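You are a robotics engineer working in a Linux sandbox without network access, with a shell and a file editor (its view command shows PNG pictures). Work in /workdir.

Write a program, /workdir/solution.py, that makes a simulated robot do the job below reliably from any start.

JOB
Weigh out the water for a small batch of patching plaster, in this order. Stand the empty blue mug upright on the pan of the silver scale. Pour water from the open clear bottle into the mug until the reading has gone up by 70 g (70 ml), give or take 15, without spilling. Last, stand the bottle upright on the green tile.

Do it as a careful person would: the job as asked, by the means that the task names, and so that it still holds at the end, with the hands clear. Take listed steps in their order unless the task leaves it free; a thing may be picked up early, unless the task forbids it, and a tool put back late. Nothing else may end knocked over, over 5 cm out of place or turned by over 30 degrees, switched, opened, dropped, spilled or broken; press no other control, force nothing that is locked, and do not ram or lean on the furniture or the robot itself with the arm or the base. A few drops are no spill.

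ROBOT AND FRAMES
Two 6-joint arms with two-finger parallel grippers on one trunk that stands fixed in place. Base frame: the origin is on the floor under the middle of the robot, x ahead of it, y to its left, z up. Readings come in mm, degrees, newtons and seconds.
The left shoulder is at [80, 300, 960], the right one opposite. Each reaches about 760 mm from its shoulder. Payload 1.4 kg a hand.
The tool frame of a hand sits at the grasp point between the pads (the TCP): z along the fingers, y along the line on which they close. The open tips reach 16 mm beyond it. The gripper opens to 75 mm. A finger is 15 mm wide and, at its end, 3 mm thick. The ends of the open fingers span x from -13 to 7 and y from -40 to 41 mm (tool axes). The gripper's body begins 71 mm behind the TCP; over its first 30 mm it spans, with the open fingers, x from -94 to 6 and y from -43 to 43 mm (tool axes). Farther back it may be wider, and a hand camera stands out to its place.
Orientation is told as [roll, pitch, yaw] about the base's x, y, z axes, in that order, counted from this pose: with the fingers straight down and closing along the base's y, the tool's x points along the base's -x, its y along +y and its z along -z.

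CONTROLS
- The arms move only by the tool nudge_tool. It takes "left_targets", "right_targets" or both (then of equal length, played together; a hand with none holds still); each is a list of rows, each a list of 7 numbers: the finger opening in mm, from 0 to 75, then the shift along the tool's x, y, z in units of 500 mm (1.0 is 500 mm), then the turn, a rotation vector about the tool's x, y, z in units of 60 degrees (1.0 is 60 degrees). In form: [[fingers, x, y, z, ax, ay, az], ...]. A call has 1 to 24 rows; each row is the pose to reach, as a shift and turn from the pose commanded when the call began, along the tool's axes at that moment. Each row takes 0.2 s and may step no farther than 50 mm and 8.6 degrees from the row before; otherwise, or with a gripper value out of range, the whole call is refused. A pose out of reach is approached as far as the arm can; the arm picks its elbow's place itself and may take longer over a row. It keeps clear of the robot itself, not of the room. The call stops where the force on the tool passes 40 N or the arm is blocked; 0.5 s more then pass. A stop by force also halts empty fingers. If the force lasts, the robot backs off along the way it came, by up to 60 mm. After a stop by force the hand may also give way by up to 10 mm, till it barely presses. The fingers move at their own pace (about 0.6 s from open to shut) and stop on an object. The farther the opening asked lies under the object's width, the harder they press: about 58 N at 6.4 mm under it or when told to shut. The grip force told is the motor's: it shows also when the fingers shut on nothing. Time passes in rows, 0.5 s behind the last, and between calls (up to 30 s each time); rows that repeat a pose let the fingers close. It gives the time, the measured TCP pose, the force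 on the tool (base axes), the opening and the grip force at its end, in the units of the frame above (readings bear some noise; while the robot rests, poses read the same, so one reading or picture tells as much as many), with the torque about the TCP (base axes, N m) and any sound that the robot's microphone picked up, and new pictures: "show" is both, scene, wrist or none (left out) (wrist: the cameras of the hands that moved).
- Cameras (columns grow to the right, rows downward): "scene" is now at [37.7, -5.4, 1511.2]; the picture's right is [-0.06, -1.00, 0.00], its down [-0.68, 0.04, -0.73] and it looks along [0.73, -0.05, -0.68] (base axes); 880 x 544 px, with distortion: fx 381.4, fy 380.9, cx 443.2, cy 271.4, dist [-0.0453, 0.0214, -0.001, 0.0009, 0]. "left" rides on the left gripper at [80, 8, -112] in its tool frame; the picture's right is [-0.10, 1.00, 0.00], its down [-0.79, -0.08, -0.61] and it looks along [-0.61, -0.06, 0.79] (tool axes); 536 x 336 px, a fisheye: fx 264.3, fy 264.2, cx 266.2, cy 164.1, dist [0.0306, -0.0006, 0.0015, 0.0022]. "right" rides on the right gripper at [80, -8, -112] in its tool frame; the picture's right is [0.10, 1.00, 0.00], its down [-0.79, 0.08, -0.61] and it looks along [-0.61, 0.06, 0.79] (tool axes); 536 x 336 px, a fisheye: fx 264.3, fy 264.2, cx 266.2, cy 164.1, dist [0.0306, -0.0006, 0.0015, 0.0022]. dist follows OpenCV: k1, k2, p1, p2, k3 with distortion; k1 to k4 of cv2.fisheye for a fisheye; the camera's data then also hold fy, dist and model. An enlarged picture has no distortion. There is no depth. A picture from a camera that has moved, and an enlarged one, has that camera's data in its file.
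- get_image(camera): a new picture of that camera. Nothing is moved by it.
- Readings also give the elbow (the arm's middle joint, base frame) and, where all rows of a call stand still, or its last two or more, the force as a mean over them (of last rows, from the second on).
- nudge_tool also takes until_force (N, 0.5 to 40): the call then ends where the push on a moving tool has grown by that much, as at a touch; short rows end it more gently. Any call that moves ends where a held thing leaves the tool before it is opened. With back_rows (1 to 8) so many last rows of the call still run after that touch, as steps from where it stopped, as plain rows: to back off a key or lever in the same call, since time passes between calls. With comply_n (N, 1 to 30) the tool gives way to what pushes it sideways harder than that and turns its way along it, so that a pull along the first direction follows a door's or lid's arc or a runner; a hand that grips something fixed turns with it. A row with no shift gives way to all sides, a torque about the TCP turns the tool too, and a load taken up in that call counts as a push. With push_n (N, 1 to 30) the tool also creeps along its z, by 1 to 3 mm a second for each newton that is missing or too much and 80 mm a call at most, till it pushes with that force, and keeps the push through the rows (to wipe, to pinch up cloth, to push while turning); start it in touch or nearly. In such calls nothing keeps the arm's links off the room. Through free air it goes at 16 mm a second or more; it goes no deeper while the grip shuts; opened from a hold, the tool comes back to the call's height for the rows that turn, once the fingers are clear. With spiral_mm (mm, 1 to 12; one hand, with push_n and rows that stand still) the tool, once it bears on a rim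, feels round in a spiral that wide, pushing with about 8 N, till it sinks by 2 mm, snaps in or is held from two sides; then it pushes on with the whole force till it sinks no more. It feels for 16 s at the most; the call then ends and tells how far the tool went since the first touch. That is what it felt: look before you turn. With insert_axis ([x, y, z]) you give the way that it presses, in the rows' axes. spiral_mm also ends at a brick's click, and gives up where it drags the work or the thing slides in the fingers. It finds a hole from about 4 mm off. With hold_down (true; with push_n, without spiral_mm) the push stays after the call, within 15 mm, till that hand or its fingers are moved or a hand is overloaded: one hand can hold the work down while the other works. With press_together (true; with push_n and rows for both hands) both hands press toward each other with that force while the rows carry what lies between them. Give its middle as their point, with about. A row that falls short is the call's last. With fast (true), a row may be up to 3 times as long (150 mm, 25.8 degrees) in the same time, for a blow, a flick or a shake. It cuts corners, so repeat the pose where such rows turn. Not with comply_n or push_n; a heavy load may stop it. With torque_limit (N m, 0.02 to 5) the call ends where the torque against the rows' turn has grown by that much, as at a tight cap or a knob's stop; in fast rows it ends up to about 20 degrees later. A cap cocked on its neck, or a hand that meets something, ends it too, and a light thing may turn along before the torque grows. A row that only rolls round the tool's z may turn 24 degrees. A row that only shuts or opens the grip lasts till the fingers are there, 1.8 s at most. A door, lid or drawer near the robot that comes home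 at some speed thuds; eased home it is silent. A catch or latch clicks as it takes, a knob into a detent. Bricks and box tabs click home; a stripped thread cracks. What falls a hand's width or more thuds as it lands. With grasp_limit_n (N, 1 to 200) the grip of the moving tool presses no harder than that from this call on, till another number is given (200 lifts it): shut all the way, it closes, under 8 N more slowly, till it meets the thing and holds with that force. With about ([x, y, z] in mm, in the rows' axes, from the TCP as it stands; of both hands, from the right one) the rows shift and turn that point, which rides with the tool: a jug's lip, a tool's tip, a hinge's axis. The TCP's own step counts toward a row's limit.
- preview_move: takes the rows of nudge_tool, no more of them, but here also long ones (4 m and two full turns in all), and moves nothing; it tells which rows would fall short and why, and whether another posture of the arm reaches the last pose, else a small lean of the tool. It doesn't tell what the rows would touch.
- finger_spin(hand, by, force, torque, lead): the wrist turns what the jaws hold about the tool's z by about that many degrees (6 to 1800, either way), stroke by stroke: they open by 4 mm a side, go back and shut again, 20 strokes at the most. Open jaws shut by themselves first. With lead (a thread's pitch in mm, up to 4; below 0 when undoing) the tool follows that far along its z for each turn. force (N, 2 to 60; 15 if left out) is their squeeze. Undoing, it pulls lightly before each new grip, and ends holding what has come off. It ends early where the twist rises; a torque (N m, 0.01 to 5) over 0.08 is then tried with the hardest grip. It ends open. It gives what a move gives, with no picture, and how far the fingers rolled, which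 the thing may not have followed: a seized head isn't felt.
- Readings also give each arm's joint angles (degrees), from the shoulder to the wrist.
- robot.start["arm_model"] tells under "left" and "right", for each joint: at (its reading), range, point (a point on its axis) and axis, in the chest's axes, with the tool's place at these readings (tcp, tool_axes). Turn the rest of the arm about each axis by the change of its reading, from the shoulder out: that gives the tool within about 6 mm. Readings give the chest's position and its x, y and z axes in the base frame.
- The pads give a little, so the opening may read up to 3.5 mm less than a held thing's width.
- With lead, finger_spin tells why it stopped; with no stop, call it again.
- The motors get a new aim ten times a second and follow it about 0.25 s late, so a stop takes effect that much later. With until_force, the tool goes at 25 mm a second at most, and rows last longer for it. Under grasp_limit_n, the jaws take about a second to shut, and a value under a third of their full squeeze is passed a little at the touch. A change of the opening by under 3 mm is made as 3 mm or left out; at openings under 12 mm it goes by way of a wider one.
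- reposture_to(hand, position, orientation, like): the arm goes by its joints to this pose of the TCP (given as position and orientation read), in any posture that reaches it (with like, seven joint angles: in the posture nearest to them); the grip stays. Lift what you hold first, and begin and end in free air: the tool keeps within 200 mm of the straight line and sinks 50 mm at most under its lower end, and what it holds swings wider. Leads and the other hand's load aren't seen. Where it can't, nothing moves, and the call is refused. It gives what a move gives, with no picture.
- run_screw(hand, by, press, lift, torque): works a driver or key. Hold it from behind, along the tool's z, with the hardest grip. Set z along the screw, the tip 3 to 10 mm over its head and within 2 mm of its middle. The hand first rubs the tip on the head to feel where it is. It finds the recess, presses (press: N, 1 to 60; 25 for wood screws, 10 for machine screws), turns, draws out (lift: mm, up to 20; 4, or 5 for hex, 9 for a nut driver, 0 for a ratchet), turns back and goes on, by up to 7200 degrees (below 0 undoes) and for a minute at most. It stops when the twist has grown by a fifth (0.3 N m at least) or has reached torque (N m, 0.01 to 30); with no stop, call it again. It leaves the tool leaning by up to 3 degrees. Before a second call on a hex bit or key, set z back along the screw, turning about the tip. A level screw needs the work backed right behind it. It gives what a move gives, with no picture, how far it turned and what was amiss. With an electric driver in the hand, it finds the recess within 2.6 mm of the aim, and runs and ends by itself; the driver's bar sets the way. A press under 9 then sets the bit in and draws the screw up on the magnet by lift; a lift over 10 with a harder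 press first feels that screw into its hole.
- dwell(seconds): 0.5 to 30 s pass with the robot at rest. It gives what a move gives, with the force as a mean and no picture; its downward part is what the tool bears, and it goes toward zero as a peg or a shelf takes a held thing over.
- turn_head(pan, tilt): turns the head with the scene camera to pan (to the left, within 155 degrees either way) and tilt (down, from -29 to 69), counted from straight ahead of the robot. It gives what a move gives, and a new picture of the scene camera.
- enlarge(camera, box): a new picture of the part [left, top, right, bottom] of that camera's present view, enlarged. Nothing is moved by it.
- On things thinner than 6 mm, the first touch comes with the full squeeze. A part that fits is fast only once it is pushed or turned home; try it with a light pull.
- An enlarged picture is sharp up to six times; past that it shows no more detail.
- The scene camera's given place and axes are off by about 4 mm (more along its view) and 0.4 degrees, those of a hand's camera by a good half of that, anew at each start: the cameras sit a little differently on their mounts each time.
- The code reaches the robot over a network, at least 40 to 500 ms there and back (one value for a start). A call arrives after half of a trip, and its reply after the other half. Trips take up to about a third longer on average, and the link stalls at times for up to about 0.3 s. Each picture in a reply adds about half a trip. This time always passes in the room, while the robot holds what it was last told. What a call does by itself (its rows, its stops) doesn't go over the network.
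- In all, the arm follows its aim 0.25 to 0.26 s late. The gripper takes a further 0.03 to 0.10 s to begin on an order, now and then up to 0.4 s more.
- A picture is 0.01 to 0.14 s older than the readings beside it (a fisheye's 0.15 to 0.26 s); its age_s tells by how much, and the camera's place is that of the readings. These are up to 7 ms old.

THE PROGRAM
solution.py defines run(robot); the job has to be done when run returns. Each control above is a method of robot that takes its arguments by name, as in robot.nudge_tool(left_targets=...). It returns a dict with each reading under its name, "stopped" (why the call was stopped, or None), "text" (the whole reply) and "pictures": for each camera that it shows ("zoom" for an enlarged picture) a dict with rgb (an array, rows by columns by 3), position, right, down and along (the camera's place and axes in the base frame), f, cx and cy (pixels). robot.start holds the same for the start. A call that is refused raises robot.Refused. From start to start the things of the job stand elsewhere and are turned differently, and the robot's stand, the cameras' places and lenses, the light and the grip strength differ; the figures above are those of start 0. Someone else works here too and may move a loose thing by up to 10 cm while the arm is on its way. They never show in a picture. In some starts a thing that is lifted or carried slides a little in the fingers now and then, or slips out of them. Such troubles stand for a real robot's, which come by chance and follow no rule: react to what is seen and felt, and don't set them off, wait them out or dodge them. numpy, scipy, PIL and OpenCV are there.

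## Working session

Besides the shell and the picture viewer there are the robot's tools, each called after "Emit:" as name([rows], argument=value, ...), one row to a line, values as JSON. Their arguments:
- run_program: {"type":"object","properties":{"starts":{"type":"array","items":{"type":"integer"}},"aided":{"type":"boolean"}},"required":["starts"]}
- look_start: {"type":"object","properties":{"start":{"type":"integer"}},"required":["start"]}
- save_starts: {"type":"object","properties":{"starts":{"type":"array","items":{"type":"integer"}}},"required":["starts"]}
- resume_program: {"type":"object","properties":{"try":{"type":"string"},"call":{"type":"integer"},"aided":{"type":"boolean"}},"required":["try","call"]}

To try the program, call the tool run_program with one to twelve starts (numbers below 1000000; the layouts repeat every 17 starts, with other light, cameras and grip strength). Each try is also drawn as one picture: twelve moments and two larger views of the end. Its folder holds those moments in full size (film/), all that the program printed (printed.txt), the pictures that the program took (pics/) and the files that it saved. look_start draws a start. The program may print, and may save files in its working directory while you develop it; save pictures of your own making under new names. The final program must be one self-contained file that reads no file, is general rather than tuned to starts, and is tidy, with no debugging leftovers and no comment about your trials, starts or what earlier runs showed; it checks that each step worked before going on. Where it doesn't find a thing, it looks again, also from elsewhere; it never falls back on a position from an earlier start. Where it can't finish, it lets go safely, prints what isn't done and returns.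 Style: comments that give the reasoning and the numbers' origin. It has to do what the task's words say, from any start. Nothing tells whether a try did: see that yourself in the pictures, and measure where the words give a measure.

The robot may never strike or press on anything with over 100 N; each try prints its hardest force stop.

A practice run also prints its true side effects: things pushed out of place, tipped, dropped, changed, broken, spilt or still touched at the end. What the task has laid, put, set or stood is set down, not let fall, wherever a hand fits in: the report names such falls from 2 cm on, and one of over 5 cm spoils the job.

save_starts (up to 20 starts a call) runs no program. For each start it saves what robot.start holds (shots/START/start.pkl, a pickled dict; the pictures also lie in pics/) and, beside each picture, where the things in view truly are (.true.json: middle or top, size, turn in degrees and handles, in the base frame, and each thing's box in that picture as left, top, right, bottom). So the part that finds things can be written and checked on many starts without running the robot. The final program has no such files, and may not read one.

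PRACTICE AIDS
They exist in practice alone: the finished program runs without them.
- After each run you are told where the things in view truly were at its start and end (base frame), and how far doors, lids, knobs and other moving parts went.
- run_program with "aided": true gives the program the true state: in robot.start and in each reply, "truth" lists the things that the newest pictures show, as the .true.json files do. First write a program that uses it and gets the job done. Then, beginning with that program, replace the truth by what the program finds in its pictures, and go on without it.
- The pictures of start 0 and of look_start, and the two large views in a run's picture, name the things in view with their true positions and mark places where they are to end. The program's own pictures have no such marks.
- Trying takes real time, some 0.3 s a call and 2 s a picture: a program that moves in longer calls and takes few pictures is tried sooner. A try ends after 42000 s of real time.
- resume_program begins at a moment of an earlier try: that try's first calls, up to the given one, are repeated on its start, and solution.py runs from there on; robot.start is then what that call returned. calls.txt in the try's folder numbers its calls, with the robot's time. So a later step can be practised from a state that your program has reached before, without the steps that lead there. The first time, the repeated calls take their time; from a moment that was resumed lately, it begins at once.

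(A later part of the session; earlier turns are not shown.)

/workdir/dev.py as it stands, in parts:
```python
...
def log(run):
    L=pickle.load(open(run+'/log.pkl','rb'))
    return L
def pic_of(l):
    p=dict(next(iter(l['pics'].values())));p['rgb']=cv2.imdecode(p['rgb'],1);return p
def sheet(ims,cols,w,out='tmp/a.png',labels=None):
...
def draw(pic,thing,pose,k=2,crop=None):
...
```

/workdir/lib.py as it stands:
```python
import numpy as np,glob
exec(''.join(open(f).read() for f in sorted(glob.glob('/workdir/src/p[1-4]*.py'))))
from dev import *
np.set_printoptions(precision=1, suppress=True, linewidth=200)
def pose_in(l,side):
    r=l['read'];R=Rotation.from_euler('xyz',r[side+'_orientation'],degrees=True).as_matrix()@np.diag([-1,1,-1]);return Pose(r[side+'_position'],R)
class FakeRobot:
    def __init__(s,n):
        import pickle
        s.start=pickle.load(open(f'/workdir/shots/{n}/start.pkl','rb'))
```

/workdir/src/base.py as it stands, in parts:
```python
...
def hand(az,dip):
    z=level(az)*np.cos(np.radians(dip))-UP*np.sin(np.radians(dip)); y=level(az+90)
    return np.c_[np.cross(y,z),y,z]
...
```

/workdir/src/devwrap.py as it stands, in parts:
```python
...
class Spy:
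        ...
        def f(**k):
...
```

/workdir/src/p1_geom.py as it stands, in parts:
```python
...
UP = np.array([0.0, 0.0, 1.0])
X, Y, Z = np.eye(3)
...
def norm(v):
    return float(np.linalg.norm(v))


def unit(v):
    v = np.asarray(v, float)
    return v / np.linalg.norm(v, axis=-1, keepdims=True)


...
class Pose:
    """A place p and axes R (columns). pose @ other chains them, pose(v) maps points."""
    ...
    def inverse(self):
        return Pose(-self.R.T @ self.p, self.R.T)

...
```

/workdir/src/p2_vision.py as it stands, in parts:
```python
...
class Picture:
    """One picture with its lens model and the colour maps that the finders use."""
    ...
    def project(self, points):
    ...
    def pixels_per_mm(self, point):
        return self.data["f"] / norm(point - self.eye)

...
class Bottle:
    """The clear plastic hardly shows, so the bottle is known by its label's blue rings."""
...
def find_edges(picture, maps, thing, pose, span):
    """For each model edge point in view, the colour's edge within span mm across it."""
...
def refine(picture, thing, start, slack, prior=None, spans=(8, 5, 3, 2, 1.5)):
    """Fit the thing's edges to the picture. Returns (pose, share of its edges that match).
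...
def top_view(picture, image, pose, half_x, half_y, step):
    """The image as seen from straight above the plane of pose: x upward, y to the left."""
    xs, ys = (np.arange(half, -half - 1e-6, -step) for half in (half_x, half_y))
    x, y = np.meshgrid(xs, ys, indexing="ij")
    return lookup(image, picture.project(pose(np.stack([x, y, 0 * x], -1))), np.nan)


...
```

```bash
cd /workdir && grep -n "pick_bottle" runs/006_start0/dev.txt | head -1; awk '/find\/inspect\/zoom Bottle/{f=1} f' runs/006_start0/dev.txt | grep -v "^[0-9]* t [0-9.]* move r 1 " | cut -c1-190 | head -110
```

```text
62:61 t 71.9 pick_bottle/move r 20 [ 433.  -174.2 1030. ] F [2.4 1.  3.7] w 75.0 0.1 q [136.  -8.  90.   0.]
    60 find/inspect/zoom Bottle [ 570.  -123.1  901. ] axis [-0.   0.1] tilt 0.1 q 0.75 err [ 1. -4.  6.] truetilt 0
61 t 71.9 pick_bottle/move r 20 [ 433.  -174.2 1030. ] F [2.4 1.  3.7] w 75.0 0.1 q [136.  -8.  90.   0.]
    62 look/wide Bottle [ 578.9 -119.8  907. ] axis [-0.8  0.3] tilt 0.9 q 0.48 err [ 8.4 -0.4 12. ] truetilt 0
    63 look/zoom Bottle [ 575.3 -121.4  907. ] axis [-1.3  0.6] tilt 1.4 q 0.96 err [ 4.1 -1.4 12. ] truetilt 0
64 t 74.8 pick_bottle/approach/settle/move r 8 [ 505.8 -142.6  993.8] F [-4.7 -3.  -0.8] w 75.0 0.0 q [126. -19.  91.  -1.]
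65 t 75.6 pick_bottle/approach/settle/move r 1 [ 510.4 -140.7 1001.9] F [-5.5 -2.8 -0.8] w 75.0 0.0 q [125. -19.  91.  -1.]
    66 approach/look/zoom Bottle [ 574.5 -119.1  906.2] axis [-1.6  0.5] tilt 1.7 q 0.91 err [ 2.8  0.8 11.1] truetilt 0
67 t 76.7 pick_bottle/approach/settle/move r 1 [ 512.3 -140.3 1005. ] F [ 0.4 -0.5  1.2] w 75.0 0.0 q [125. -20.  91.  -1.]
68 t 77.5 pick_bottle/approach/settle/move r 1 [ 508.8 -140.8  997.9] F [-2.4 -2.3 -0.2] w 75.0 0.0 q [126. -20.  91.  -1.]
    69 approach/look/zoom Bottle [ 573.4 -117.4  906.2] axis [-1.6  0.5] tilt 1.6 q 0.91 err [ 1.7  2.3 11.2] truetilt 0
70 t 78.6 pick_bottle/approach/settle/move r 1 [ 507.8 -139.   997.8] F [ 3.6 -0.3  0.2] w 75.0 0.0 q [126. -20.  92.  -1.]
    71 approach/look/zoom Bottle [ 573.5 -118.8  906.4] axis [-1.6  0.4] tilt 1.6 q 0.91 err [ 1.9  0.9 11.3] truetilt 0
72 t 80.4 pick_bottle/approach/settle/move r 4 [ 537.7 -128.7  996.7] F [-7.2 -2.3 -0.4] w 75.0 0.1 q [119. -20.  92.  -1.]
73 t 81.2 pick_bottle/approach/settle/move r 1 [ 540.6 -128.   994.7] F [-3.6 -1.8 -1.5] w 75.0 0.0 q [118. -20.  92.  -1.]
    74 approach/look/zoom Bottle [ 572.8 -118.3  905.2] axis [-1.3  0.4] tilt 1.3 q 0.76 err [ 1.6  1.3 10.2] truetilt 0
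75 t 82.9 pick_bottle/approach/settle/move r 4 [ 574.2 -116.1  998.1] F [-8.2 -3.  -1.4] w 75.0 0.0 q [108. -17.  91.  -0.]
76 t 83.7 pick_bottle/approach/settle/move r 1 [ 574.3 -116.1  997.9] F [-1.2  0.4  1.2] w 75.0 0.0 q [108. -17.  91.  -0.]
77 t 84.5 pick_bottle/approach/settle/move r 1 [ 574.3 -116.3  997.5] F [0.3 1.2 2.5] w 75.0 0.0 q [108. -17.  91.  -0.]
    78 approach/look/zoom Bottle [ 574.  -117.   905.1] axis [-1.8  0.4] tilt 1.8 q 0.72 err [ 2.   2.6 10.1] truetilt 0
79 t 87.4 pick_bottle/fingers r 5 [ 574.  -116.3  996.4] F [-3.  -0.7  0.9] w 58.6 16.3 q [109. -18.  91.  -0.]
80 t 88.9 pick_bottle/bear r 4 [ 578.2 -115.3  999.8] F [-0.4  0.3  0.9] w 58.4 16.2 q [109. -20.  91.  -0.]
81 t 90.3 pick_bottle/move r 4 [ 578.  -115.3 1009.6] F [ 0.7  1.2 -3.8] w 58.4 16.5 q [106. -15.  91.  -0.]
    82 in_hand/zoom Bottle [ 564.3 -122.4  912.7] axis [3.1 2.1] tilt 3.8 q 0.55 err [-3.5  1.2  6.5] truetilt 1
hold [96.8 -1.2 16.2] [-1.   0.  -0.3]
83 t 92.0 move r 4 [ 580.3 -115.5 1048.8] F [-0.4  0.2 -4. ] w 58.4 16.7 q [99. -6. 91. -0.]
84 t 94.5 move r 9 [ 651.6  -34.5 1143.4] F [-11.7  -5.6  -7.9] w 58.4 16.6 q [49. 15. 80. -3.]
    85 wide Mug [589.8  52.4 921.8] axis [-1.8  0.4] tilt 1.8 q 0.00 err [-0.2  4.   9.3] truetilt 0
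    86 zoom Mug [592.9  54.1 926.2] axis [-0.4 -0.8] tilt 0.9 q 0.52 err [ 4.1  4.7 13.7] truetilt 0
88 t 100.0  r 20 [ 656.5  -24.5 1059.1] F [ 8.8  4.  -0.4] w 58.6 17.1 q [ 79. -18.  99. -58.]
    93 zoom Bottle [ 694.6 -100.8 1011.8] axis [-26.9  41.2] tilt 59.1 q 0.60 err [-6.5 -1.8 13.1] truetilt 59
hold [96.1 -1.5 16.4] [-1.   0.  -0.3]
STEP 60.0 59.611386328619695 [656.0, -30.0, 1048.0] 59 lip [  2.7 -12.3 173.1] cen [   2.2 -101.7  135.7] [  13.5 -102.8  135.5]
STEP 61.0 60.793901199886896 [655.0, -32.0, 1054.0] 60 lip [ -0.1 -11.7 177.8] cen [  -0.  -101.9  142.3] [  11.5 -103.9  141.5]
STEP 62.0 61.927909168266375 [656.0, -32.0, 1058.0] 61 lip [  0.4 -12.1 178.7] cen [   0.8 -102.9  145. ] [  12.4 -104.5  145.5]
STEP 63.0 62.94082399032156 [656.0, -33.0, 1057.0] 62 lip [ -0.1 -12.8 176.9] cen [  -0.3 -104.2  144.8] [  11.8 -105.3  144.5]
STEP 64.0 64.14102352350714 [656.0, -33.0, 1057.0] 63 lip [ -0.5 -12.  174.8] cen [  -0.5 -104.1  144.6] [  11.8 -105.3  144.5]
STEP 65.0 65.00350489558615 [656.0, -34.0, 1058.0] 64 lip [ -0.4 -12.4 173.5] cen [  -0.3 -104.9  144.7] [  11.3 -106.2  145.5]
STEP 66.0 65.90408596292355 [656.0, -34.0, 1060.0] 65 lip [ -0.  -11.8 174.4] cen [  -0.5 -104.8  147.1] [  11.3 -106.2  147.5]
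STEP 67.0 67.0722042327818 [656.0, -34.0, 1063.0] 66 lip [ -0.5 -11.3 175.2] cen [  -0.4 -104.8  149.8] [  11.3 -106.2  150.5]
STEP 68.0 68.000897286217 [656.0, -34.0, 1059.0] 67 lip [ -1.8 -10.4 170.1] cen [  -1.  -104.2  146.2] [  11.3 -106.2  146.5]
STEP 69.0 68.96924209755244 [656.0, -35.0, 1060.0] 68 lip [ -1.6 -12.2 168.5] cen [  -1.6 -106.4  146.2] [  10.7 -107.   147.5]
    116 zoom Bottle [ 700.9 -112.2 1033.4] axis [-29.8  44.8] tilt 69.8 q 0.62 err [-7.  -3.2 11.6] truetilt 70
hold [96.7 -1.9 17. ] [-1.   0.  -0.3]
STEP 70.0 70.29756301481969 [658.0, -34.0, 1055.0] 70 lip [  0.2 -12.2 161.4] cen [   0.6 -107.   141.3] [  12.9 -107.3  142.5]
STEP 71.0 70.68763785218643 [658.0, -36.0, 1054.0] 70 lip [  0.5 -13.  161.2] cen [   0.2 -107.9  141.7] [  11.8 -108.9  141.5]
STEP 72.0 72.14957011706295 [659.0, -36.0, 1060.0] 72 lip [  0.5 -13.1 163.8] cen [   0.7 -108.5  146.8] [  12.7 -109.5  147.5]
STEP 73.0 73.11231853613508 [659.0, -36.0, 1058.0] 72 lip [  0.1 -12.6 159.8] cen [   0.2 -108.2  144.3] [  12.7 -109.5  145.5]
STEP 74.0 74.09890780445136 [658.0, -36.0, 1057.0] 73 lip [ -0.4 -12.4 156.9] cen [  -0.1 -108.3  143.1] [  11.8 -108.9  144.5]
STEP 75.0 74.73446709622687 [658.0, -36.0, 1056.0] 74 lip [  0.1 -12.  155.8] cen [  -0.2 -108.1  143. ] [  11.8 -108.9  143.5]
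STEP 76.0 75.98584413045563 [658.0, -36.0, 1056.0] 75 lip [  0.3 -11.4 153.7] cen [   0.  -107.7  143. ] [  11.8 -108.9  143.5]
STEP 77.0 76.88635896380735 [659.0, -35.0, 1057.0] 76 lip [  1.1 -11.  152.6] cen [   0.9 -107.5  143.5] [  13.2 -108.6  144.5]
STEP 78.0 78.10964251889195 [659.0, -35.0, 1055.0] 77 lip [  0.4 -12.1 149.5] cen [   0.7 -108.7  142.4] [  13.2 -108.6  142.5]
STEP 79.0 79.06149939586308 [659.0, -35.0, 1058.0] 78 lip [  0.3 -11.8 150.7] cen [   0.8 -108.6  145.2] [  13.2 -108.6  145.5]
    143 zoom Bottle [ 705.2 -113.1 1053.8] axis [-32.5  46. ] tilt 79.4 q 0.68 err [-8.3 -0.1 12.5] truetilt 79
hold [92.6 -0.8 20.6] [-1.  -0.  -0.3]
STEP 80.0 79.84894988492233 [659.0, -36.0, 1059.0] 79 lip [ -2.3  -9.1 150.3] cen [   1.  -105.9  146.2] [  12.7 -109.5  146.5]
STEP 81.0 81.15248938933448 [660.0, -42.0, 1064.0] 81 lip [ -1.3 -13.2 152.9] cen [  -1.2 -110.1  151. ] [  10.2 -115.1  151.5]
STEP 82.0 81.96487244620887 [660.0, -42.0, 1061.0] 81 lip [ -0.8 -12.7 147.9] cen [  -1.3 -109.6  147.4] [  10.2 -115.1  148.5]
STEP 83.0 83.01697309076114 [660.0, -40.0, 1058.0] 82 lip [ -0.4 -11.4 143.6] cen [  -0.2 -108.2  144.8] [  11.3 -113.4  145.5]
STEP 84.0 83.93566823988948 [660.0, -40.0, 1058.0] 83 lip [  0.1 -11.9 142.2] cen [   0.3 -108.8  145. ] [  11.3 -113.4  145.5]
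STEP 85.0 85.18497080362046 [661.0, -39.0, 1063.0] 85 lip [  0.4 -11.6 144.8] cen [   0.6 -108.4  149.7] [  12.7 -113.1  150.5]
STEP 86.0 86.04440736901292 [661.0, -40.0, 1064.0] 86 lip [  0.9 -13.2 144.1] cen [   0.3 -109.9  150.5] [  12.2 -113.9  151.5]
STEP 87.0 86.73742334299058 [660.0, -40.0, 1062.0] 86 lip [ -0.4 -11.7 141.4] cen [  -0.4 -108.3  149. ] [  11.3 -113.4  149.5]
STEP 88.0 88.32509270253678 [660.0, -39.0, 1063.0] 88 lip [ -0.2 -11.9 140. ] cen [  -0.1 -108.2  150.2] [  11.9 -112.5  150.5]
STEP 89.0 89.016472504875 [660.0, -39.0, 1064.0] 89 lip [  0.3 -11.8 139.9] cen [   0.3 -108.   151.2] [  11.9 -112.5  151.5]
    178 zoom Bottle [ 704.7 -117.1 1078. ] axis [-32.   47.5] tilt 90.0 q 0.69 err [-9.9  1.5 13.1] truetilt 90
hold [91.4 -2.2 22.1] [-1.   0.  -0.3]
STEP 90.0 90.42714160194653 [661.0, -39.0, 1065.0] 90 lip [ -0.7 -11.3 139.1] cen [   0.7 -107.2  152.8] [  12.7 -113.1  152.5]
STEP 91.0 91.0956561770879 [661.0, -40.0, 1067.0] 90 lip [ -0.8 -12.1 139.9] cen [  -0.1 -107.8  154.7] [  12.2 -113.9  154.5]
STEP 92.0 91.83236758714435 [661.0, -41.0, 1069.0] 91 lip [ -0.4 -13.2 140. ] cen [  -0.9 -108.7  156.1] [  11.6 -114.8  156.5]
STEP 93.0 92.96973757836471 [660.0, -40.0, 1072.0] 92 lip [  0.1 -12.5 140.9] cen [  -0.2 -107.7  158.8] [  11.3 -113.4  159.5]
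STEP 94.0 93.94625699815734 [660.0, -38.0, 1075.0] 93 lip [  0.6 -11.  142.7] cen [   0.3 -105.9  162.3] [  12.4 -111.7  162.5]
STEP 95.0 95.36195310554238 [660.0, -37.0, 1080.0] 95 lip [  0.7 -12.3 144.6] cen [   0.7 -106.7  166.5] [  13.  -110.9  167.5]
STEP 96.0 95.83599094171079 [660.0, -37.0, 1080.0] 95 lip [  0.4 -11.  144.5] cen [   0.6 -105.2  167.2] [  13.  -110.9  167.5]
STEP 97.0 97.23616984235139 [660.0, -38.0, 1081.0] 97 lip [  0.3 -12.  143.1] cen [   0.1 -105.6  168.1] [  12.4 -111.7  168.5]
STEP 98.0 97.90006183224885 [660.0, -38.0, 1082.0] 97 lip [  0.4 -11.7 143. ] cen [   0.  -105.   169.1] [  12.4 -111.7  169.5]
STEP 99.0 99.22348249353107 [659.0, -37.0, 1084.0] 99 lip [  0.2 -12.6 143.2] cen [   0.5 -105.3  171.4] [  12.1 -110.3  171.5]
    217 zoom Bottle [ 701.5 -113.7 1113. ] axis [-31.3  47.2] tilt 98.9 q 0.69 err [-9.9  2.3 11.2] truetilt 99
hold [90.4 -0.2 23.1] [-0.9 -0.  -0.3]
STEP 100.0 99.34170035522042 [659.0, -37.0, 1087.0] 99 lip [  0.1 -11.  144.5] cen [   0.8 -103.6  172.9] [  12.1 -110.3  174.5]
STEP 101.0 101.11847412982496 [659.0, -38.0, 1089.0] 101 lip [  0.1 -12.7 143.2] cen [  -0.  -104.4  174.4] [  11.6 -111.2  176.5]
STEP 102.0 101.87785459193974 [658.0, -38.0, 1092.0] 102 lip [  0.1 -12.4 144.6] cen [  -0.3 -103.7  177.1] [  10.8 -110.6  179.5]
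STEP 103.0 102.82383306215151 [658.0, -37.0, 1094.0] 103 lip [ -0.1 -11.7 144.8] cen [  -0.4 -102.4  178.8] [  11.3 -109.8  181.5]
228 t 188.4  r 24 [ 654.2  -37.1 1125.1] F [2.6 1.4 0. ] w 58.2 16.5 q [ 46.  20.  83. -11.]
229 t 189.4  r 2 [ 654.4  -35.9 1133.7] F [-11.4  -4.3  -7.5] w 58.2 16.7 q [38. 26. 79. -4.]
230 t 193.9 move r 19 [ 435.3 -204.2 1061.9] F [3.3 2.1 1.4] w 58.2 16.7 q [132.  -3.  91.   0.]
231 t 195.3 settle/move r 4 [ 431.3 -207.9 1028.2] F [-1.4 -0.4  2.2] w 58.2 16.9 q [140. -12.  92.   0.]
232 t 196.1 settle/move r 1 [ 434.  -206.4 1025.3] F [-0.3 -0.3  1.9] w 58.2 16.1 q [140. -13.  92.   0.]
235 t 197.6 set_down r 2 [ 434.  -206.9 1021.1] F [2.5 2.7 2.1] w 58.2 16.6 q [141. -14.  92.   0.]
236 t 198.6 set_down r 2 [ 434.5 -206.6 1017.8] F [-1.4 -0.2  2.3] w 58.2 16.3 q [142. -15.  92.   0.]
237 t 199.7 set_down r 2 [ 434.7 -205.7 1013.2] F [ 1.5 -0.5 -0.5] w 58.2 16.3 q [143. -16.  92.   0.]
238 t 200.8 set_down r 2 [ 434.  -205.7 1009.3] F [0.1 0.4 2.2] w 58.2 16.6 q [144. -17.  92.   0.]
239 t 202.0 set_down r 2 [ 433.8 -206.4 1005. ] F [-0.2 -0.1  2.6] w 58.2 16.6 q [144. -18.  92.   0.]
240 t 203.0 set_down r 2 [ 435.5 -206.2 1005. ] F [-0.3 -0.5  3. ] w 58.2 16.7 q [145. -20.  92.   0.]
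241 t 204.1 set_down r 2 [ 437.1 -205.4 1004.9] F [-0.4  0.1  3. ] w 58.2 16.8 q [145. -21.  92.   0.]
242 t 204.9 set_down/bear r 1 [ 437.1 -205.7 1004.9] F [0.  0.7 2.5] w 58.1 16.3 q [145. -22.  92.   0.]
243 t 206.8 fingers r 5 [ 435.6 -206.1 1001.2] F [0.2 0.6 0. ] w 75.0 0.1 q [145. -20.  92.   0.]
244 t 209.4 move r 10 [ 367.6 -222.1  998.1] F [ 3.5  0.9 -0.5] w 75.0 0.1 q [155. -10.  92.   0.]
245 t 213.8 move r 19 [ 272.1 -510.  1115.5] F [-1.4  2.7 -3.8] w 75.0 0.0 q [110.  44.  90.  -0.]
```

View /workdir/runs/006_start0/film.png

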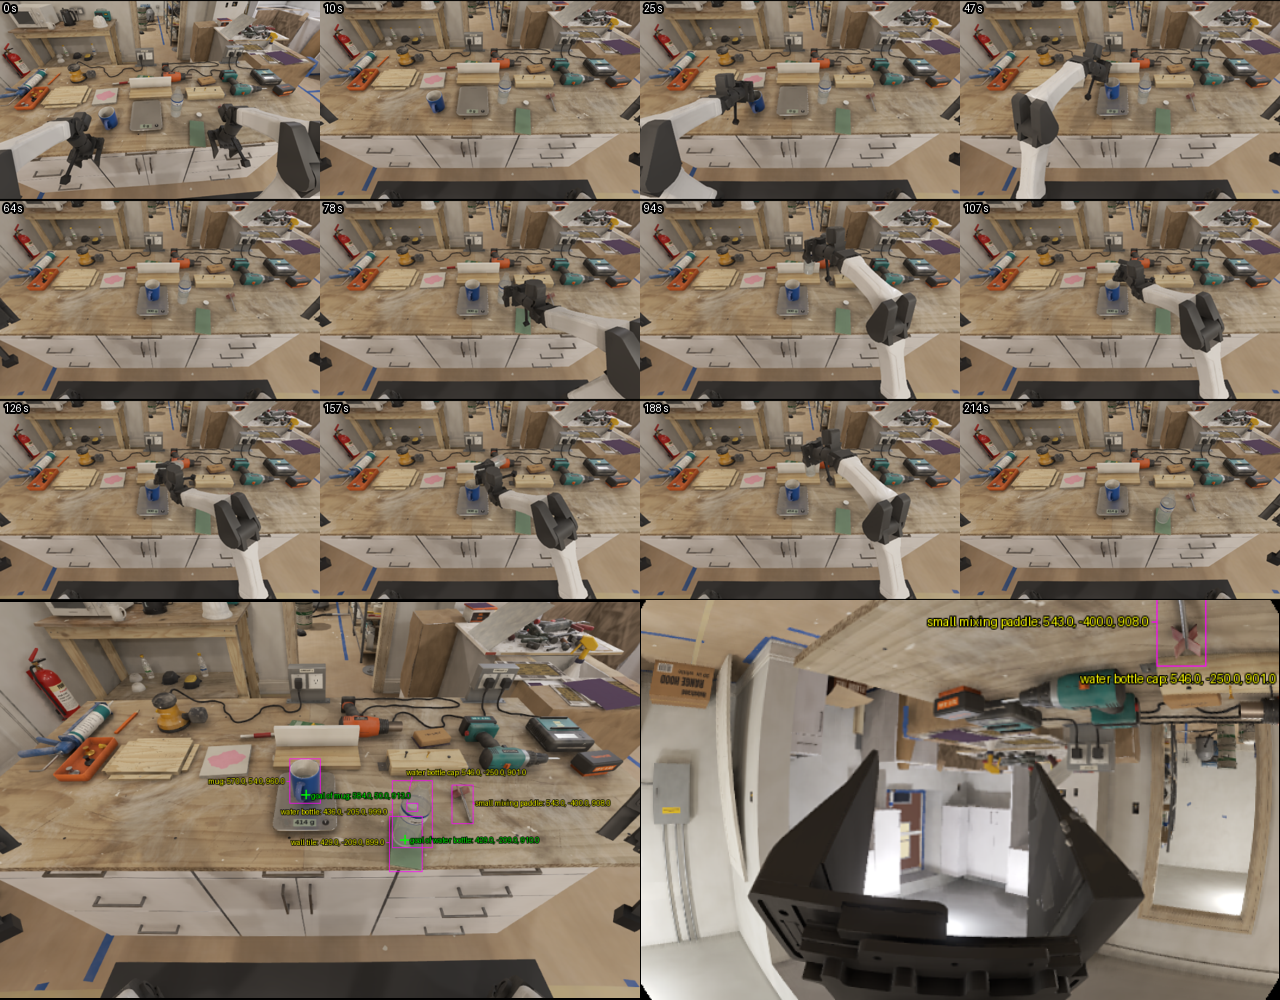

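```bash
cd /workdir && python - <<'E'
from lib import *
L=log('runs/006_start0')
disp=[Pose(f[1],f[2]) for l in L for f in l.get('fits',[]) if f[0]=='Display'][-1]
ims=[];lab=[]
for l in L[87:228]:
    if l['name']=='enlarge' and not l.get('fits'):
        p=Picture(pic_of(l))
        if norm(p.project(disp.p)-np.array(p.rgb.shape[1::-1])/2)>60: continue
        v=np.stack([top_view(p,p.rgb[...,c],disp,14,33,0.5) for c in range(3)],-1)
        if l['truth']['water bottle']['tilt']>=72:
            ims.append(np.pad(np.nan_to_num(v),((14,0),(0,0),(0,0))));lab.append('%d t%.1f'%(l['truth']['water bottle']['tilt'],l['t']))
sheet(ims,9,130,labels=lab)
print(len(ims),p.rgb.shape)
ims=[pic_of(l)['rgb'] for l in L[87:228] if l['pics'] and (l['name']=='get_image' or l.get('fits') or (l['name']=='enlarge' and norm(Picture(pic_of(l)).project(disp.p)-np.array(pic_of(l)['rgb'].shape[1::-1])/2)>60))]
print(len(ims))
sheet([ims[i] for i in (6,7,8,9,10,11)],3,420,out='tmp/b.png')
E
```

```text
Traceback (most recent call last):
  File "<stdin>", line 12, in <module>
  File "/workdir/dev.py", line 20, in sheet
    cv2.imwrite(out,np.vstack(rows)[...,::-1])
                    ~~~~~~~~~^^^^^^
ValueError: need at least one array to concatenate
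```

View /workdir/tmp/a.png

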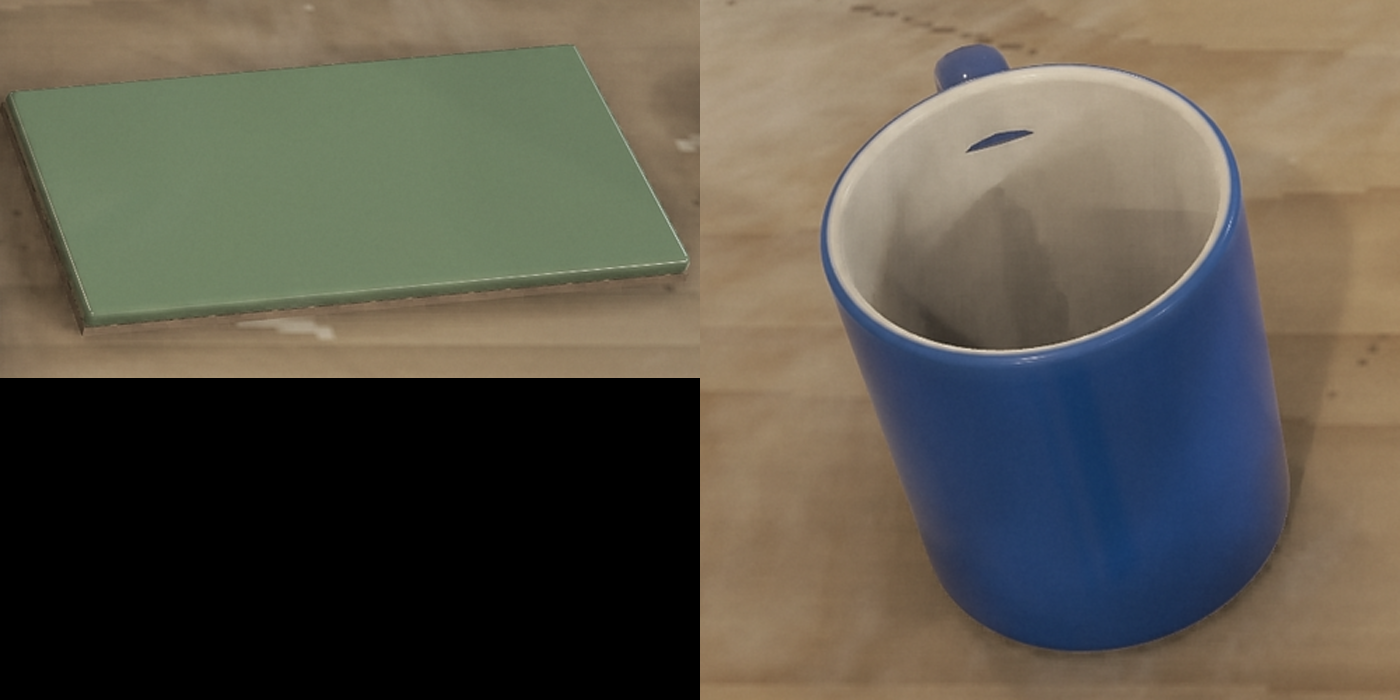

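View /workdir/tmp/b.png

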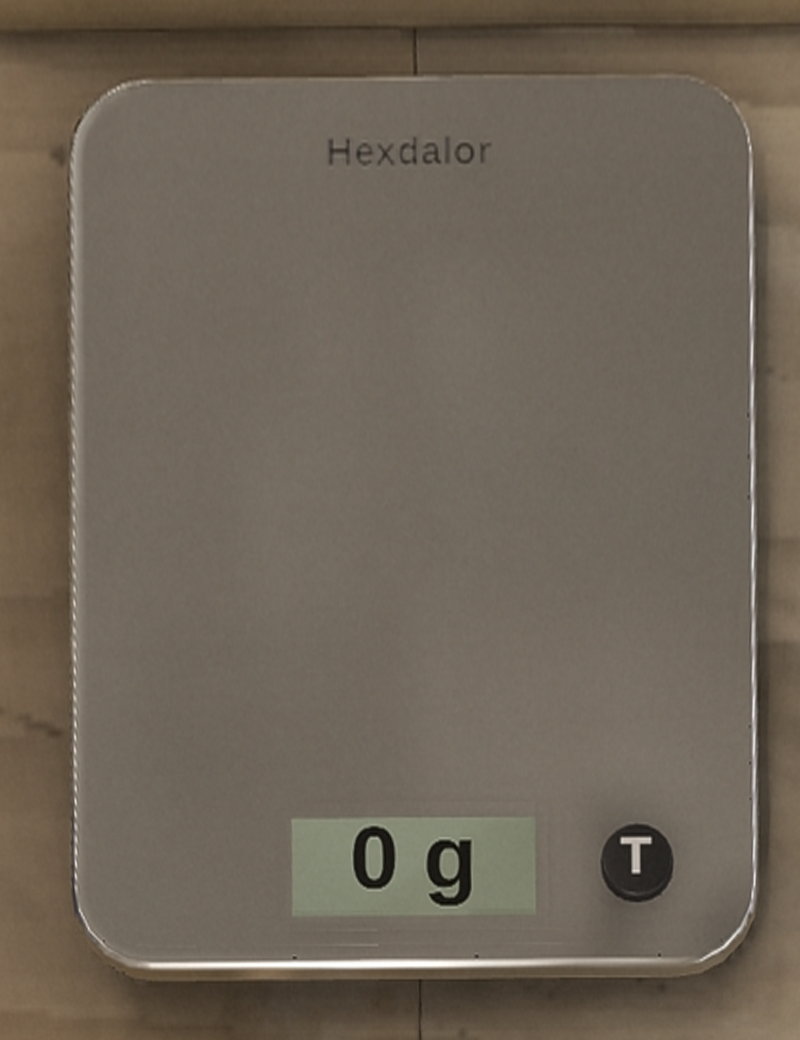

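```bash
cd /workdir && rm tmp/a.png tmp/b.png; python - <<'E'
from lib import *
L=log('runs/006_start0')
disp=[Pose(f[1],f[2]) for l in L for f in l.get('fits',[]) if f[0]=='Display'][-1]
print(disp.p)
for l in L[87:96]:
    if l['pics']:
        p=Picture(pic_of(l));print(l['n'],l['name'],l['tag'],p.rgb.shape,p.project(disp.p),l.get('fits') is None, p.data.get('age_s'))
ims=[];lab=[];oth=[]
for l in L[87:228]:
    if not l['pics']: continue
    p=Picture(pic_of(l))
    if l['name']=='enlarge' and not l.get('fits') and p.pixels_per_mm(disp.p)>2.5:
        v=np.stack([top_view(p,p.rgb[...,c],disp,14,33,0.5) for c in range(3)],-1)
        if l['truth']['water bottle']['tilt']>=72:
            ims.append(np.pad(np.nan_to_num(v),((14,0),(0,0),(0,0))));lab.append('%d t%.1f'%(l['truth']['water bottle']['tilt'],l['t']))
    else: oth.append(p.data['rgb'])
print(len(ims),len(oth))
sheet(ims,9,130,labels=lab)
sheet([oth[i] for i in (6,7,8,9,10,11)],3,420,out='tmp/b.png')
E
```

```text
[498.8   2.1 917.6]
90 enlarge zoom (542, 880, 3) [709.  187.6] True 0.032
91 enlarge zoom (542, 880, 3) [431. 515.] True 0.018
92 get_image wide (336, 536, 3) [619.5 306.5] True 0.221
93 enlarge in_hand/zoom (536, 536, 3) [1690.3  794.7] False 0.201
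95 enlarge zoom (542, 880, 3) [709.  187.6] True 0.041
50 15
```

```bash
cd /workdir && cat >> lib.py <<'E'
def display_of(L):
    l=[l for l in L if any(f[0]=='Display' for f in l.get('fits',[]))][-1]
    f=max((f for f in l['fits'] if f[0]=='Display'),key=lambda f:f[3]);return Pose(f[1],f[2])
E
python - <<'E'
from lib import *
L=log('runs/006_start0')
disp=display_of(L)
ims=[];lab=[];oth=[]
for l in L[87:228]:
    if not l['pics']: continue
    p=Picture(pic_of(l))
    if l['name']=='enlarge' and not l.get('fits') and p.pixels_per_mm(disp.p)>2.5:
        v=np.stack([top_view(p,p.rgb[...,c],disp,14,33,0.5) for c in range(3)],-1)
        if l['truth']['water bottle']['tilt']>=72:
            ims.append(np.pad(np.nan_to_num(v),((14,0),(0,0),(0,0))));lab.append('%d t%.1f'%(l['truth']['water bottle']['tilt'],l['t']))
    else: oth.append(p.data['rgb'])
sheet(ims,9,130,labels=lab)
E
```

```text
(no output)
```

View /workdir/tmp/a.png

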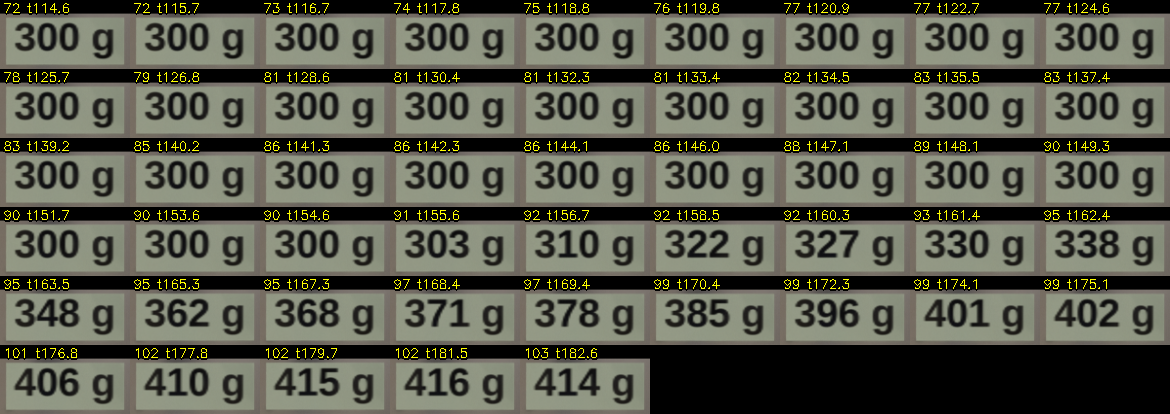

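View /workdir/tmp/b.png

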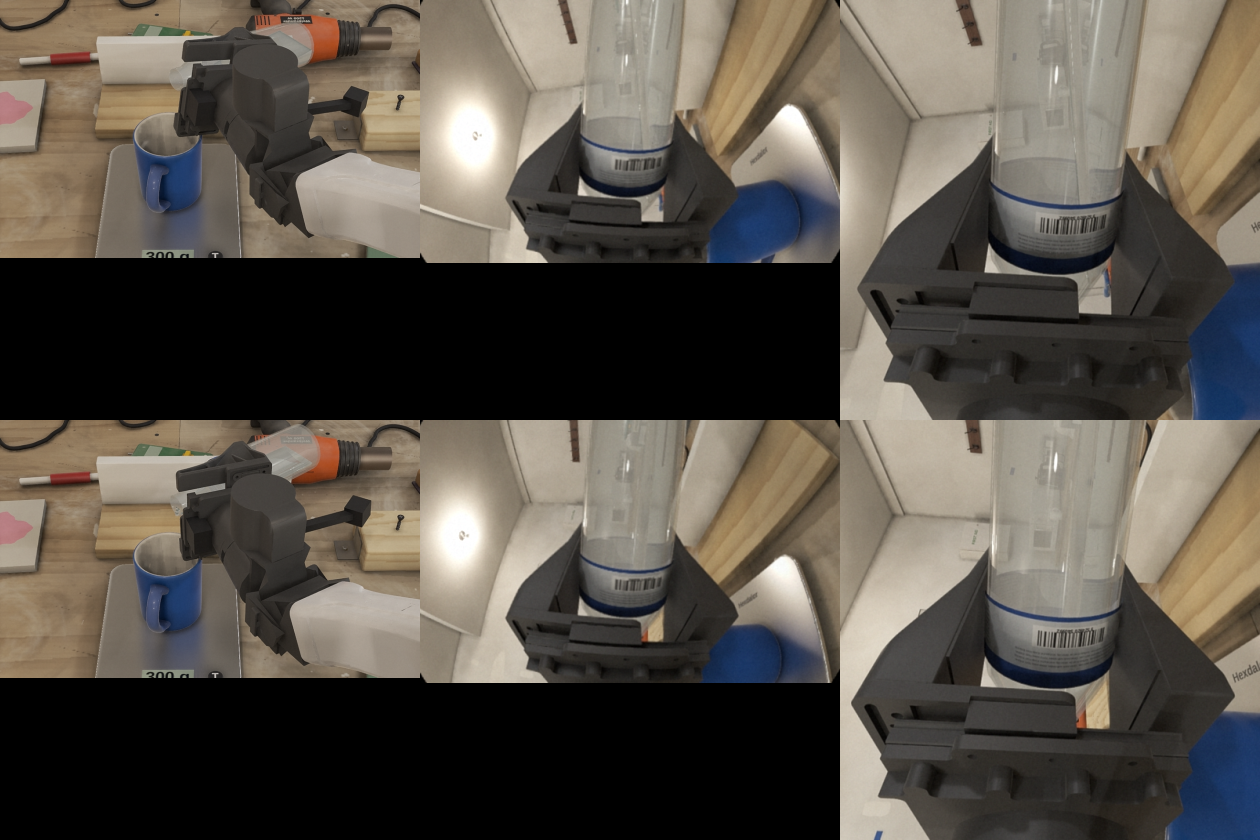

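```bash
cd /workdir && python - <<'E'
from lib import *
L=log('runs/006_start0')
ims=[]
for n in (78,82,178):
    l=L[n-1];p=Picture(pic_of(l));f=l['fits'][-1];pose=Pose(f[1],f[2])
    h=pose_in(l,'right').inverse()@pose
    print(n,h(UP*112),h.axis*57.3)
    ims.append(draw(p,Bottle,pose,k=2,crop=50))
sheet(ims,3,500)
E
```

```text
Traceback (most recent call last):
  File "<stdin>", line 6, in <module>
  File "/workdir/lib.py", line 6, in pose_in
    r=l['read'];R=Rotation.from_euler('xyz',r[side+'_orientation'],degrees=True).as_matrix()@np.diag([-1,1,-1]);return Pose(r[side+'_position'],R)
                                            ~^^^^^^^^^^^^^^^^^^^^^
KeyError: 'right_orientation'
```

View /workdir/tmp/a.png

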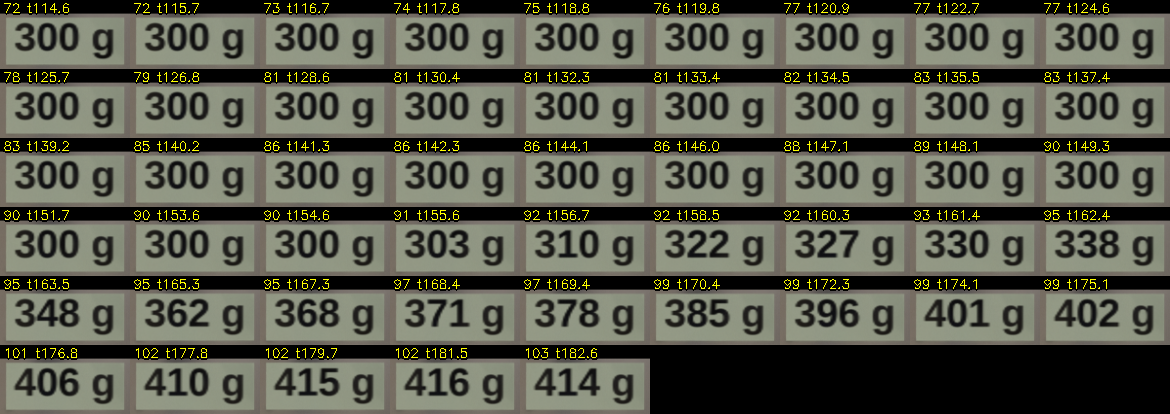

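```bash
cd /workdir && rm -f tmp/a.png; cat >> lib.py <<'E'
def hand_at(L,n,side):
    for l in L[:n][::-1]:
        if side+'_orientation' in l['read']: return pose_in(l,side)
E
python - <<'E'
from lib import *
L=log('runs/006_start0')
ims=[]
for n in (78,82,178):
    l=L[n-1];p=Picture(pic_of(l));f=l['fits'][-1];pose=Pose(f[1],f[2])
    h=hand_at(L,n,'right').inverse()@pose
    print(n,h(UP*112),h.axis*57.3)
    ims.append(draw(p,Bottle,pose,k=2,crop=50))
sheet(ims,3,460)
E
```

```text
78 [-17.4   1.   -9.7] [-53.7   0.3 -19.9]
82 [-11.5  -0.4 -12.5] [-55.4   0.4 -14.7]
178 [-15.1  -1.5 -12.5] [-54.5   0.4 -17.7]
```

View /workdir/tmp/a.png

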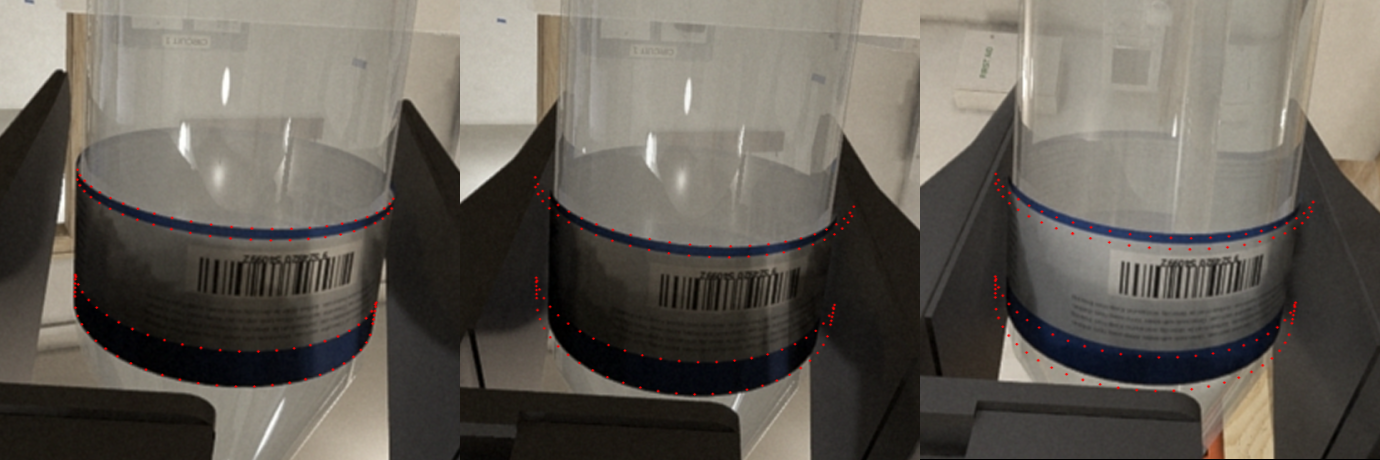

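```bash
cd /workdir && rm -f tmp/a.png; python - <<'E'
from lib import *
L=log('runs/006_start0')
def oval(sx,sy):
    class B(Bottle):
        @staticmethod
        def edges(eye):
            S=np.array([sx,sy,1]);r=Bottle.edges(eye/S);r[:,:3]*=S;r[:,3:6]*=S;return r
    return B
def canon(h):
    u=h.axis;x=unit(Z-(Z@u)*u);return Pose(h.p,np.column_stack([x,np.cross(u,x),u]))
ims=[]
for n in (82,93,116,143,178,217):
    l=L[n-1];p=Picture(pic_of(l));f=l['fits'][-1];hand=hand_at(L,n,'right');pose=hand@canon(hand.inverse()@Pose(f[1],f[2]))
    for sx,sy in ((1,1),(1,.91),(1.045,.91),(1.09,.91),(1.06,.94)):
        B=oval(sx,sy);q,s=refine(p,B,pose,(20,20,20,10,10,.01))
        h=hand.inverse()@q
        pts,pix,nrm,c=find_edges(p,B.colour(p),B,q,1.5);e=np.sum((p.project(q(pts))-pix)*nrm,1)
        print(n,sx,sy,'q %.2f'%s,'med %.2f'%np.median(abs(e)),h(UP*112),h.axis*57.3,'lip',h(UP*192))
        if n in(82,178,217) and sx==1.09: ims.append(draw(p,B,q,k=2,crop=50))
sheet(ims,3,460)
E
```

```text
82 1 1 q 0.53 med 0.61 [-12.   -0.5 -12.2] [-55.3   0.2 -15. ] lip [-89.2  -0.2 -33.1]
82 1 0.91 q 0.74 med 0.44 [-23.6   0.4  -8.1] [-52.3   0.4 -23.4] lip [-96.7   1.1 -40.8]
82 1.045 0.91 q 0.73 med 0.46 [-26.9   0.5  -6. ] [-51.4   0.3 -25.4] lip [-98.6   0.9 -41.4]
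82 1.09 0.91 q 0.73 med 0.36 [-29.    0.4  -4.4] [-50.8   0.1 -26.6] lip [-99.9   0.5 -41.5]
82 1.06 0.94 q 0.70 med 0.47 [-23.7   0.2  -6.5] [-52.6   0.2 -22.8] lip [-97.1   0.5 -38.2]
93 1 1 q 0.58 med 0.50 [-10.4  -1.5 -12.8] [-55.6  -0.1 -13.7] lip [-88.1  -1.6 -32. ]
93 1 0.91 q 0.73 med 0.45 [-19.5  -1.3  -9.9] [-53.4   0.6 -20.6] lip [-94.1  -0.5 -38.7]
93 1.045 0.91 q 0.71 med 0.42 [-23.4  -2.2  -7.4] [-52.5   0.2 -22.9] lip [-96.7  -1.9 -39.4]
93 1.09 0.91 q 0.72 med 0.47 [-24.7  -2.6  -6.1] [-52.2   0.5 -23.7] lip [-97.6  -1.9 -39.1]
93 1.06 0.94 q 0.72 med 0.34 [-19.8  -1.6  -8.1] [-53.6   0.5 -20.2] lip [-94.7  -0.9 -36.3]
116 1 1 q 0.61 med 0.43 [ -9.9  -2.1 -12.2] [-55.6  -0.1 -13.8] lip [-87.5  -2.2 -31.5]
116 1 0.91 q 0.72 med 0.54 [-15.4  -2.1 -10.7] [-54.3   0.7 -18.2] lip [-91.2  -1.  -36.2]
116 1.045 0.91 q 0.65 med 0.55 [-18.   -2.8  -8.9] [-53.8   0.9 -19.8] lip [-93.   -1.5 -36.5]
116 1.09 0.91 q 0.66 med 0.61 [-19.3  -3.4  -7.4] [-53.5   1.  -20.5] lip [-94.   -2.  -35.9]
116 1.06 0.94 q 0.68 med 0.48 [-16.3  -2.2  -8.6] [-54.3   0.7 -18.2] lip [-92.1  -1.3 -34.1]
143 1 1 q 0.69 med 2.79 [-18.5  -1.2 -10.1] [-53.9   0.7 -19.4] lip [-93.7  -0.2 -37.2]
143 1 0.91 q 0.74 med 0.80 [-14.9  -1.4 -11.3] [-54.5   0.7 -17.7] lip [-91.   -0.4 -36. ]
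143 1.045 0.91 q 0.70 med 0.73 [-16.9  -2.1  -9.7] [-54.1   1.1 -19. ] lip [-92.4  -0.5 -36.1]
143 1.09 0.91 q 0.69 med 0.59 [-18.6  -3.1  -8. ] [-53.8   1.1 -19.8] lip [-93.7  -1.5 -35.7]
143 1.06 0.94 q 0.74 med 0.50 [-16.3  -1.5  -8.9] [-54.4   0.7 -18. ] lip [-92.3  -0.6 -34. ]
178 1 1 q 0.73 med 3.63 [-15.3  -1.4 -12.5] [-54.5   0.2 -17.7] lip [-91.4  -1.1 -37.2]
178 1 0.91 q 0.76 med 0.63 [-14.8  -1.7 -11.9] [-54.5   0.6 -17.7] lip [-90.9  -0.9 -36.5]
178 1.045 0.91 q 0.67 med 0.64 [-14.8  -2.3 -11. ] [-54.5   1.1 -17.6] lip [-90.9  -0.8 -35.6]
178 1.09 0.91 q 0.62 med 0.66 [-14.8  -3.  -10.2] [-54.5   1.5 -17.5] lip [-91.   -0.9 -34.7]
178 1.06 0.94 q 0.76 med 0.56 [-15.9  -1.6  -9.6] [-54.5   0.5 -17.7] lip [-92.   -1.  -34.2]
217 1 1 q 0.66 med 3.36 [-16.9  -0.4 -11.8] [-54.1  -0.5 -18.8] lip [-92.5  -1.  -38. ]
217 1 0.91 q 0.74 med 0.75 [-14.1  -1.3 -12.2] [-54.6   0.6 -17.4] lip [-90.4  -0.5 -36.4]
217 1.045 0.91 q 0.66 med 0.91 [-14.1  -1.4 -11.2] [-54.6   1.3 -17.3] lip [-90.4   0.4 -35.3]
217 1.09 0.91 q 0.61 med 1.07 [-12.8  -2.4 -10.9] [-54.9   1.7 -16.3] lip [-89.5  -0.  -33.6]
217 1.06 0.94 q 0.76 med 0.58 [-16.3  -0.9  -9.4] [-54.3   0.3 -18.2] lip [-92.2  -0.5 -34.8]
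```

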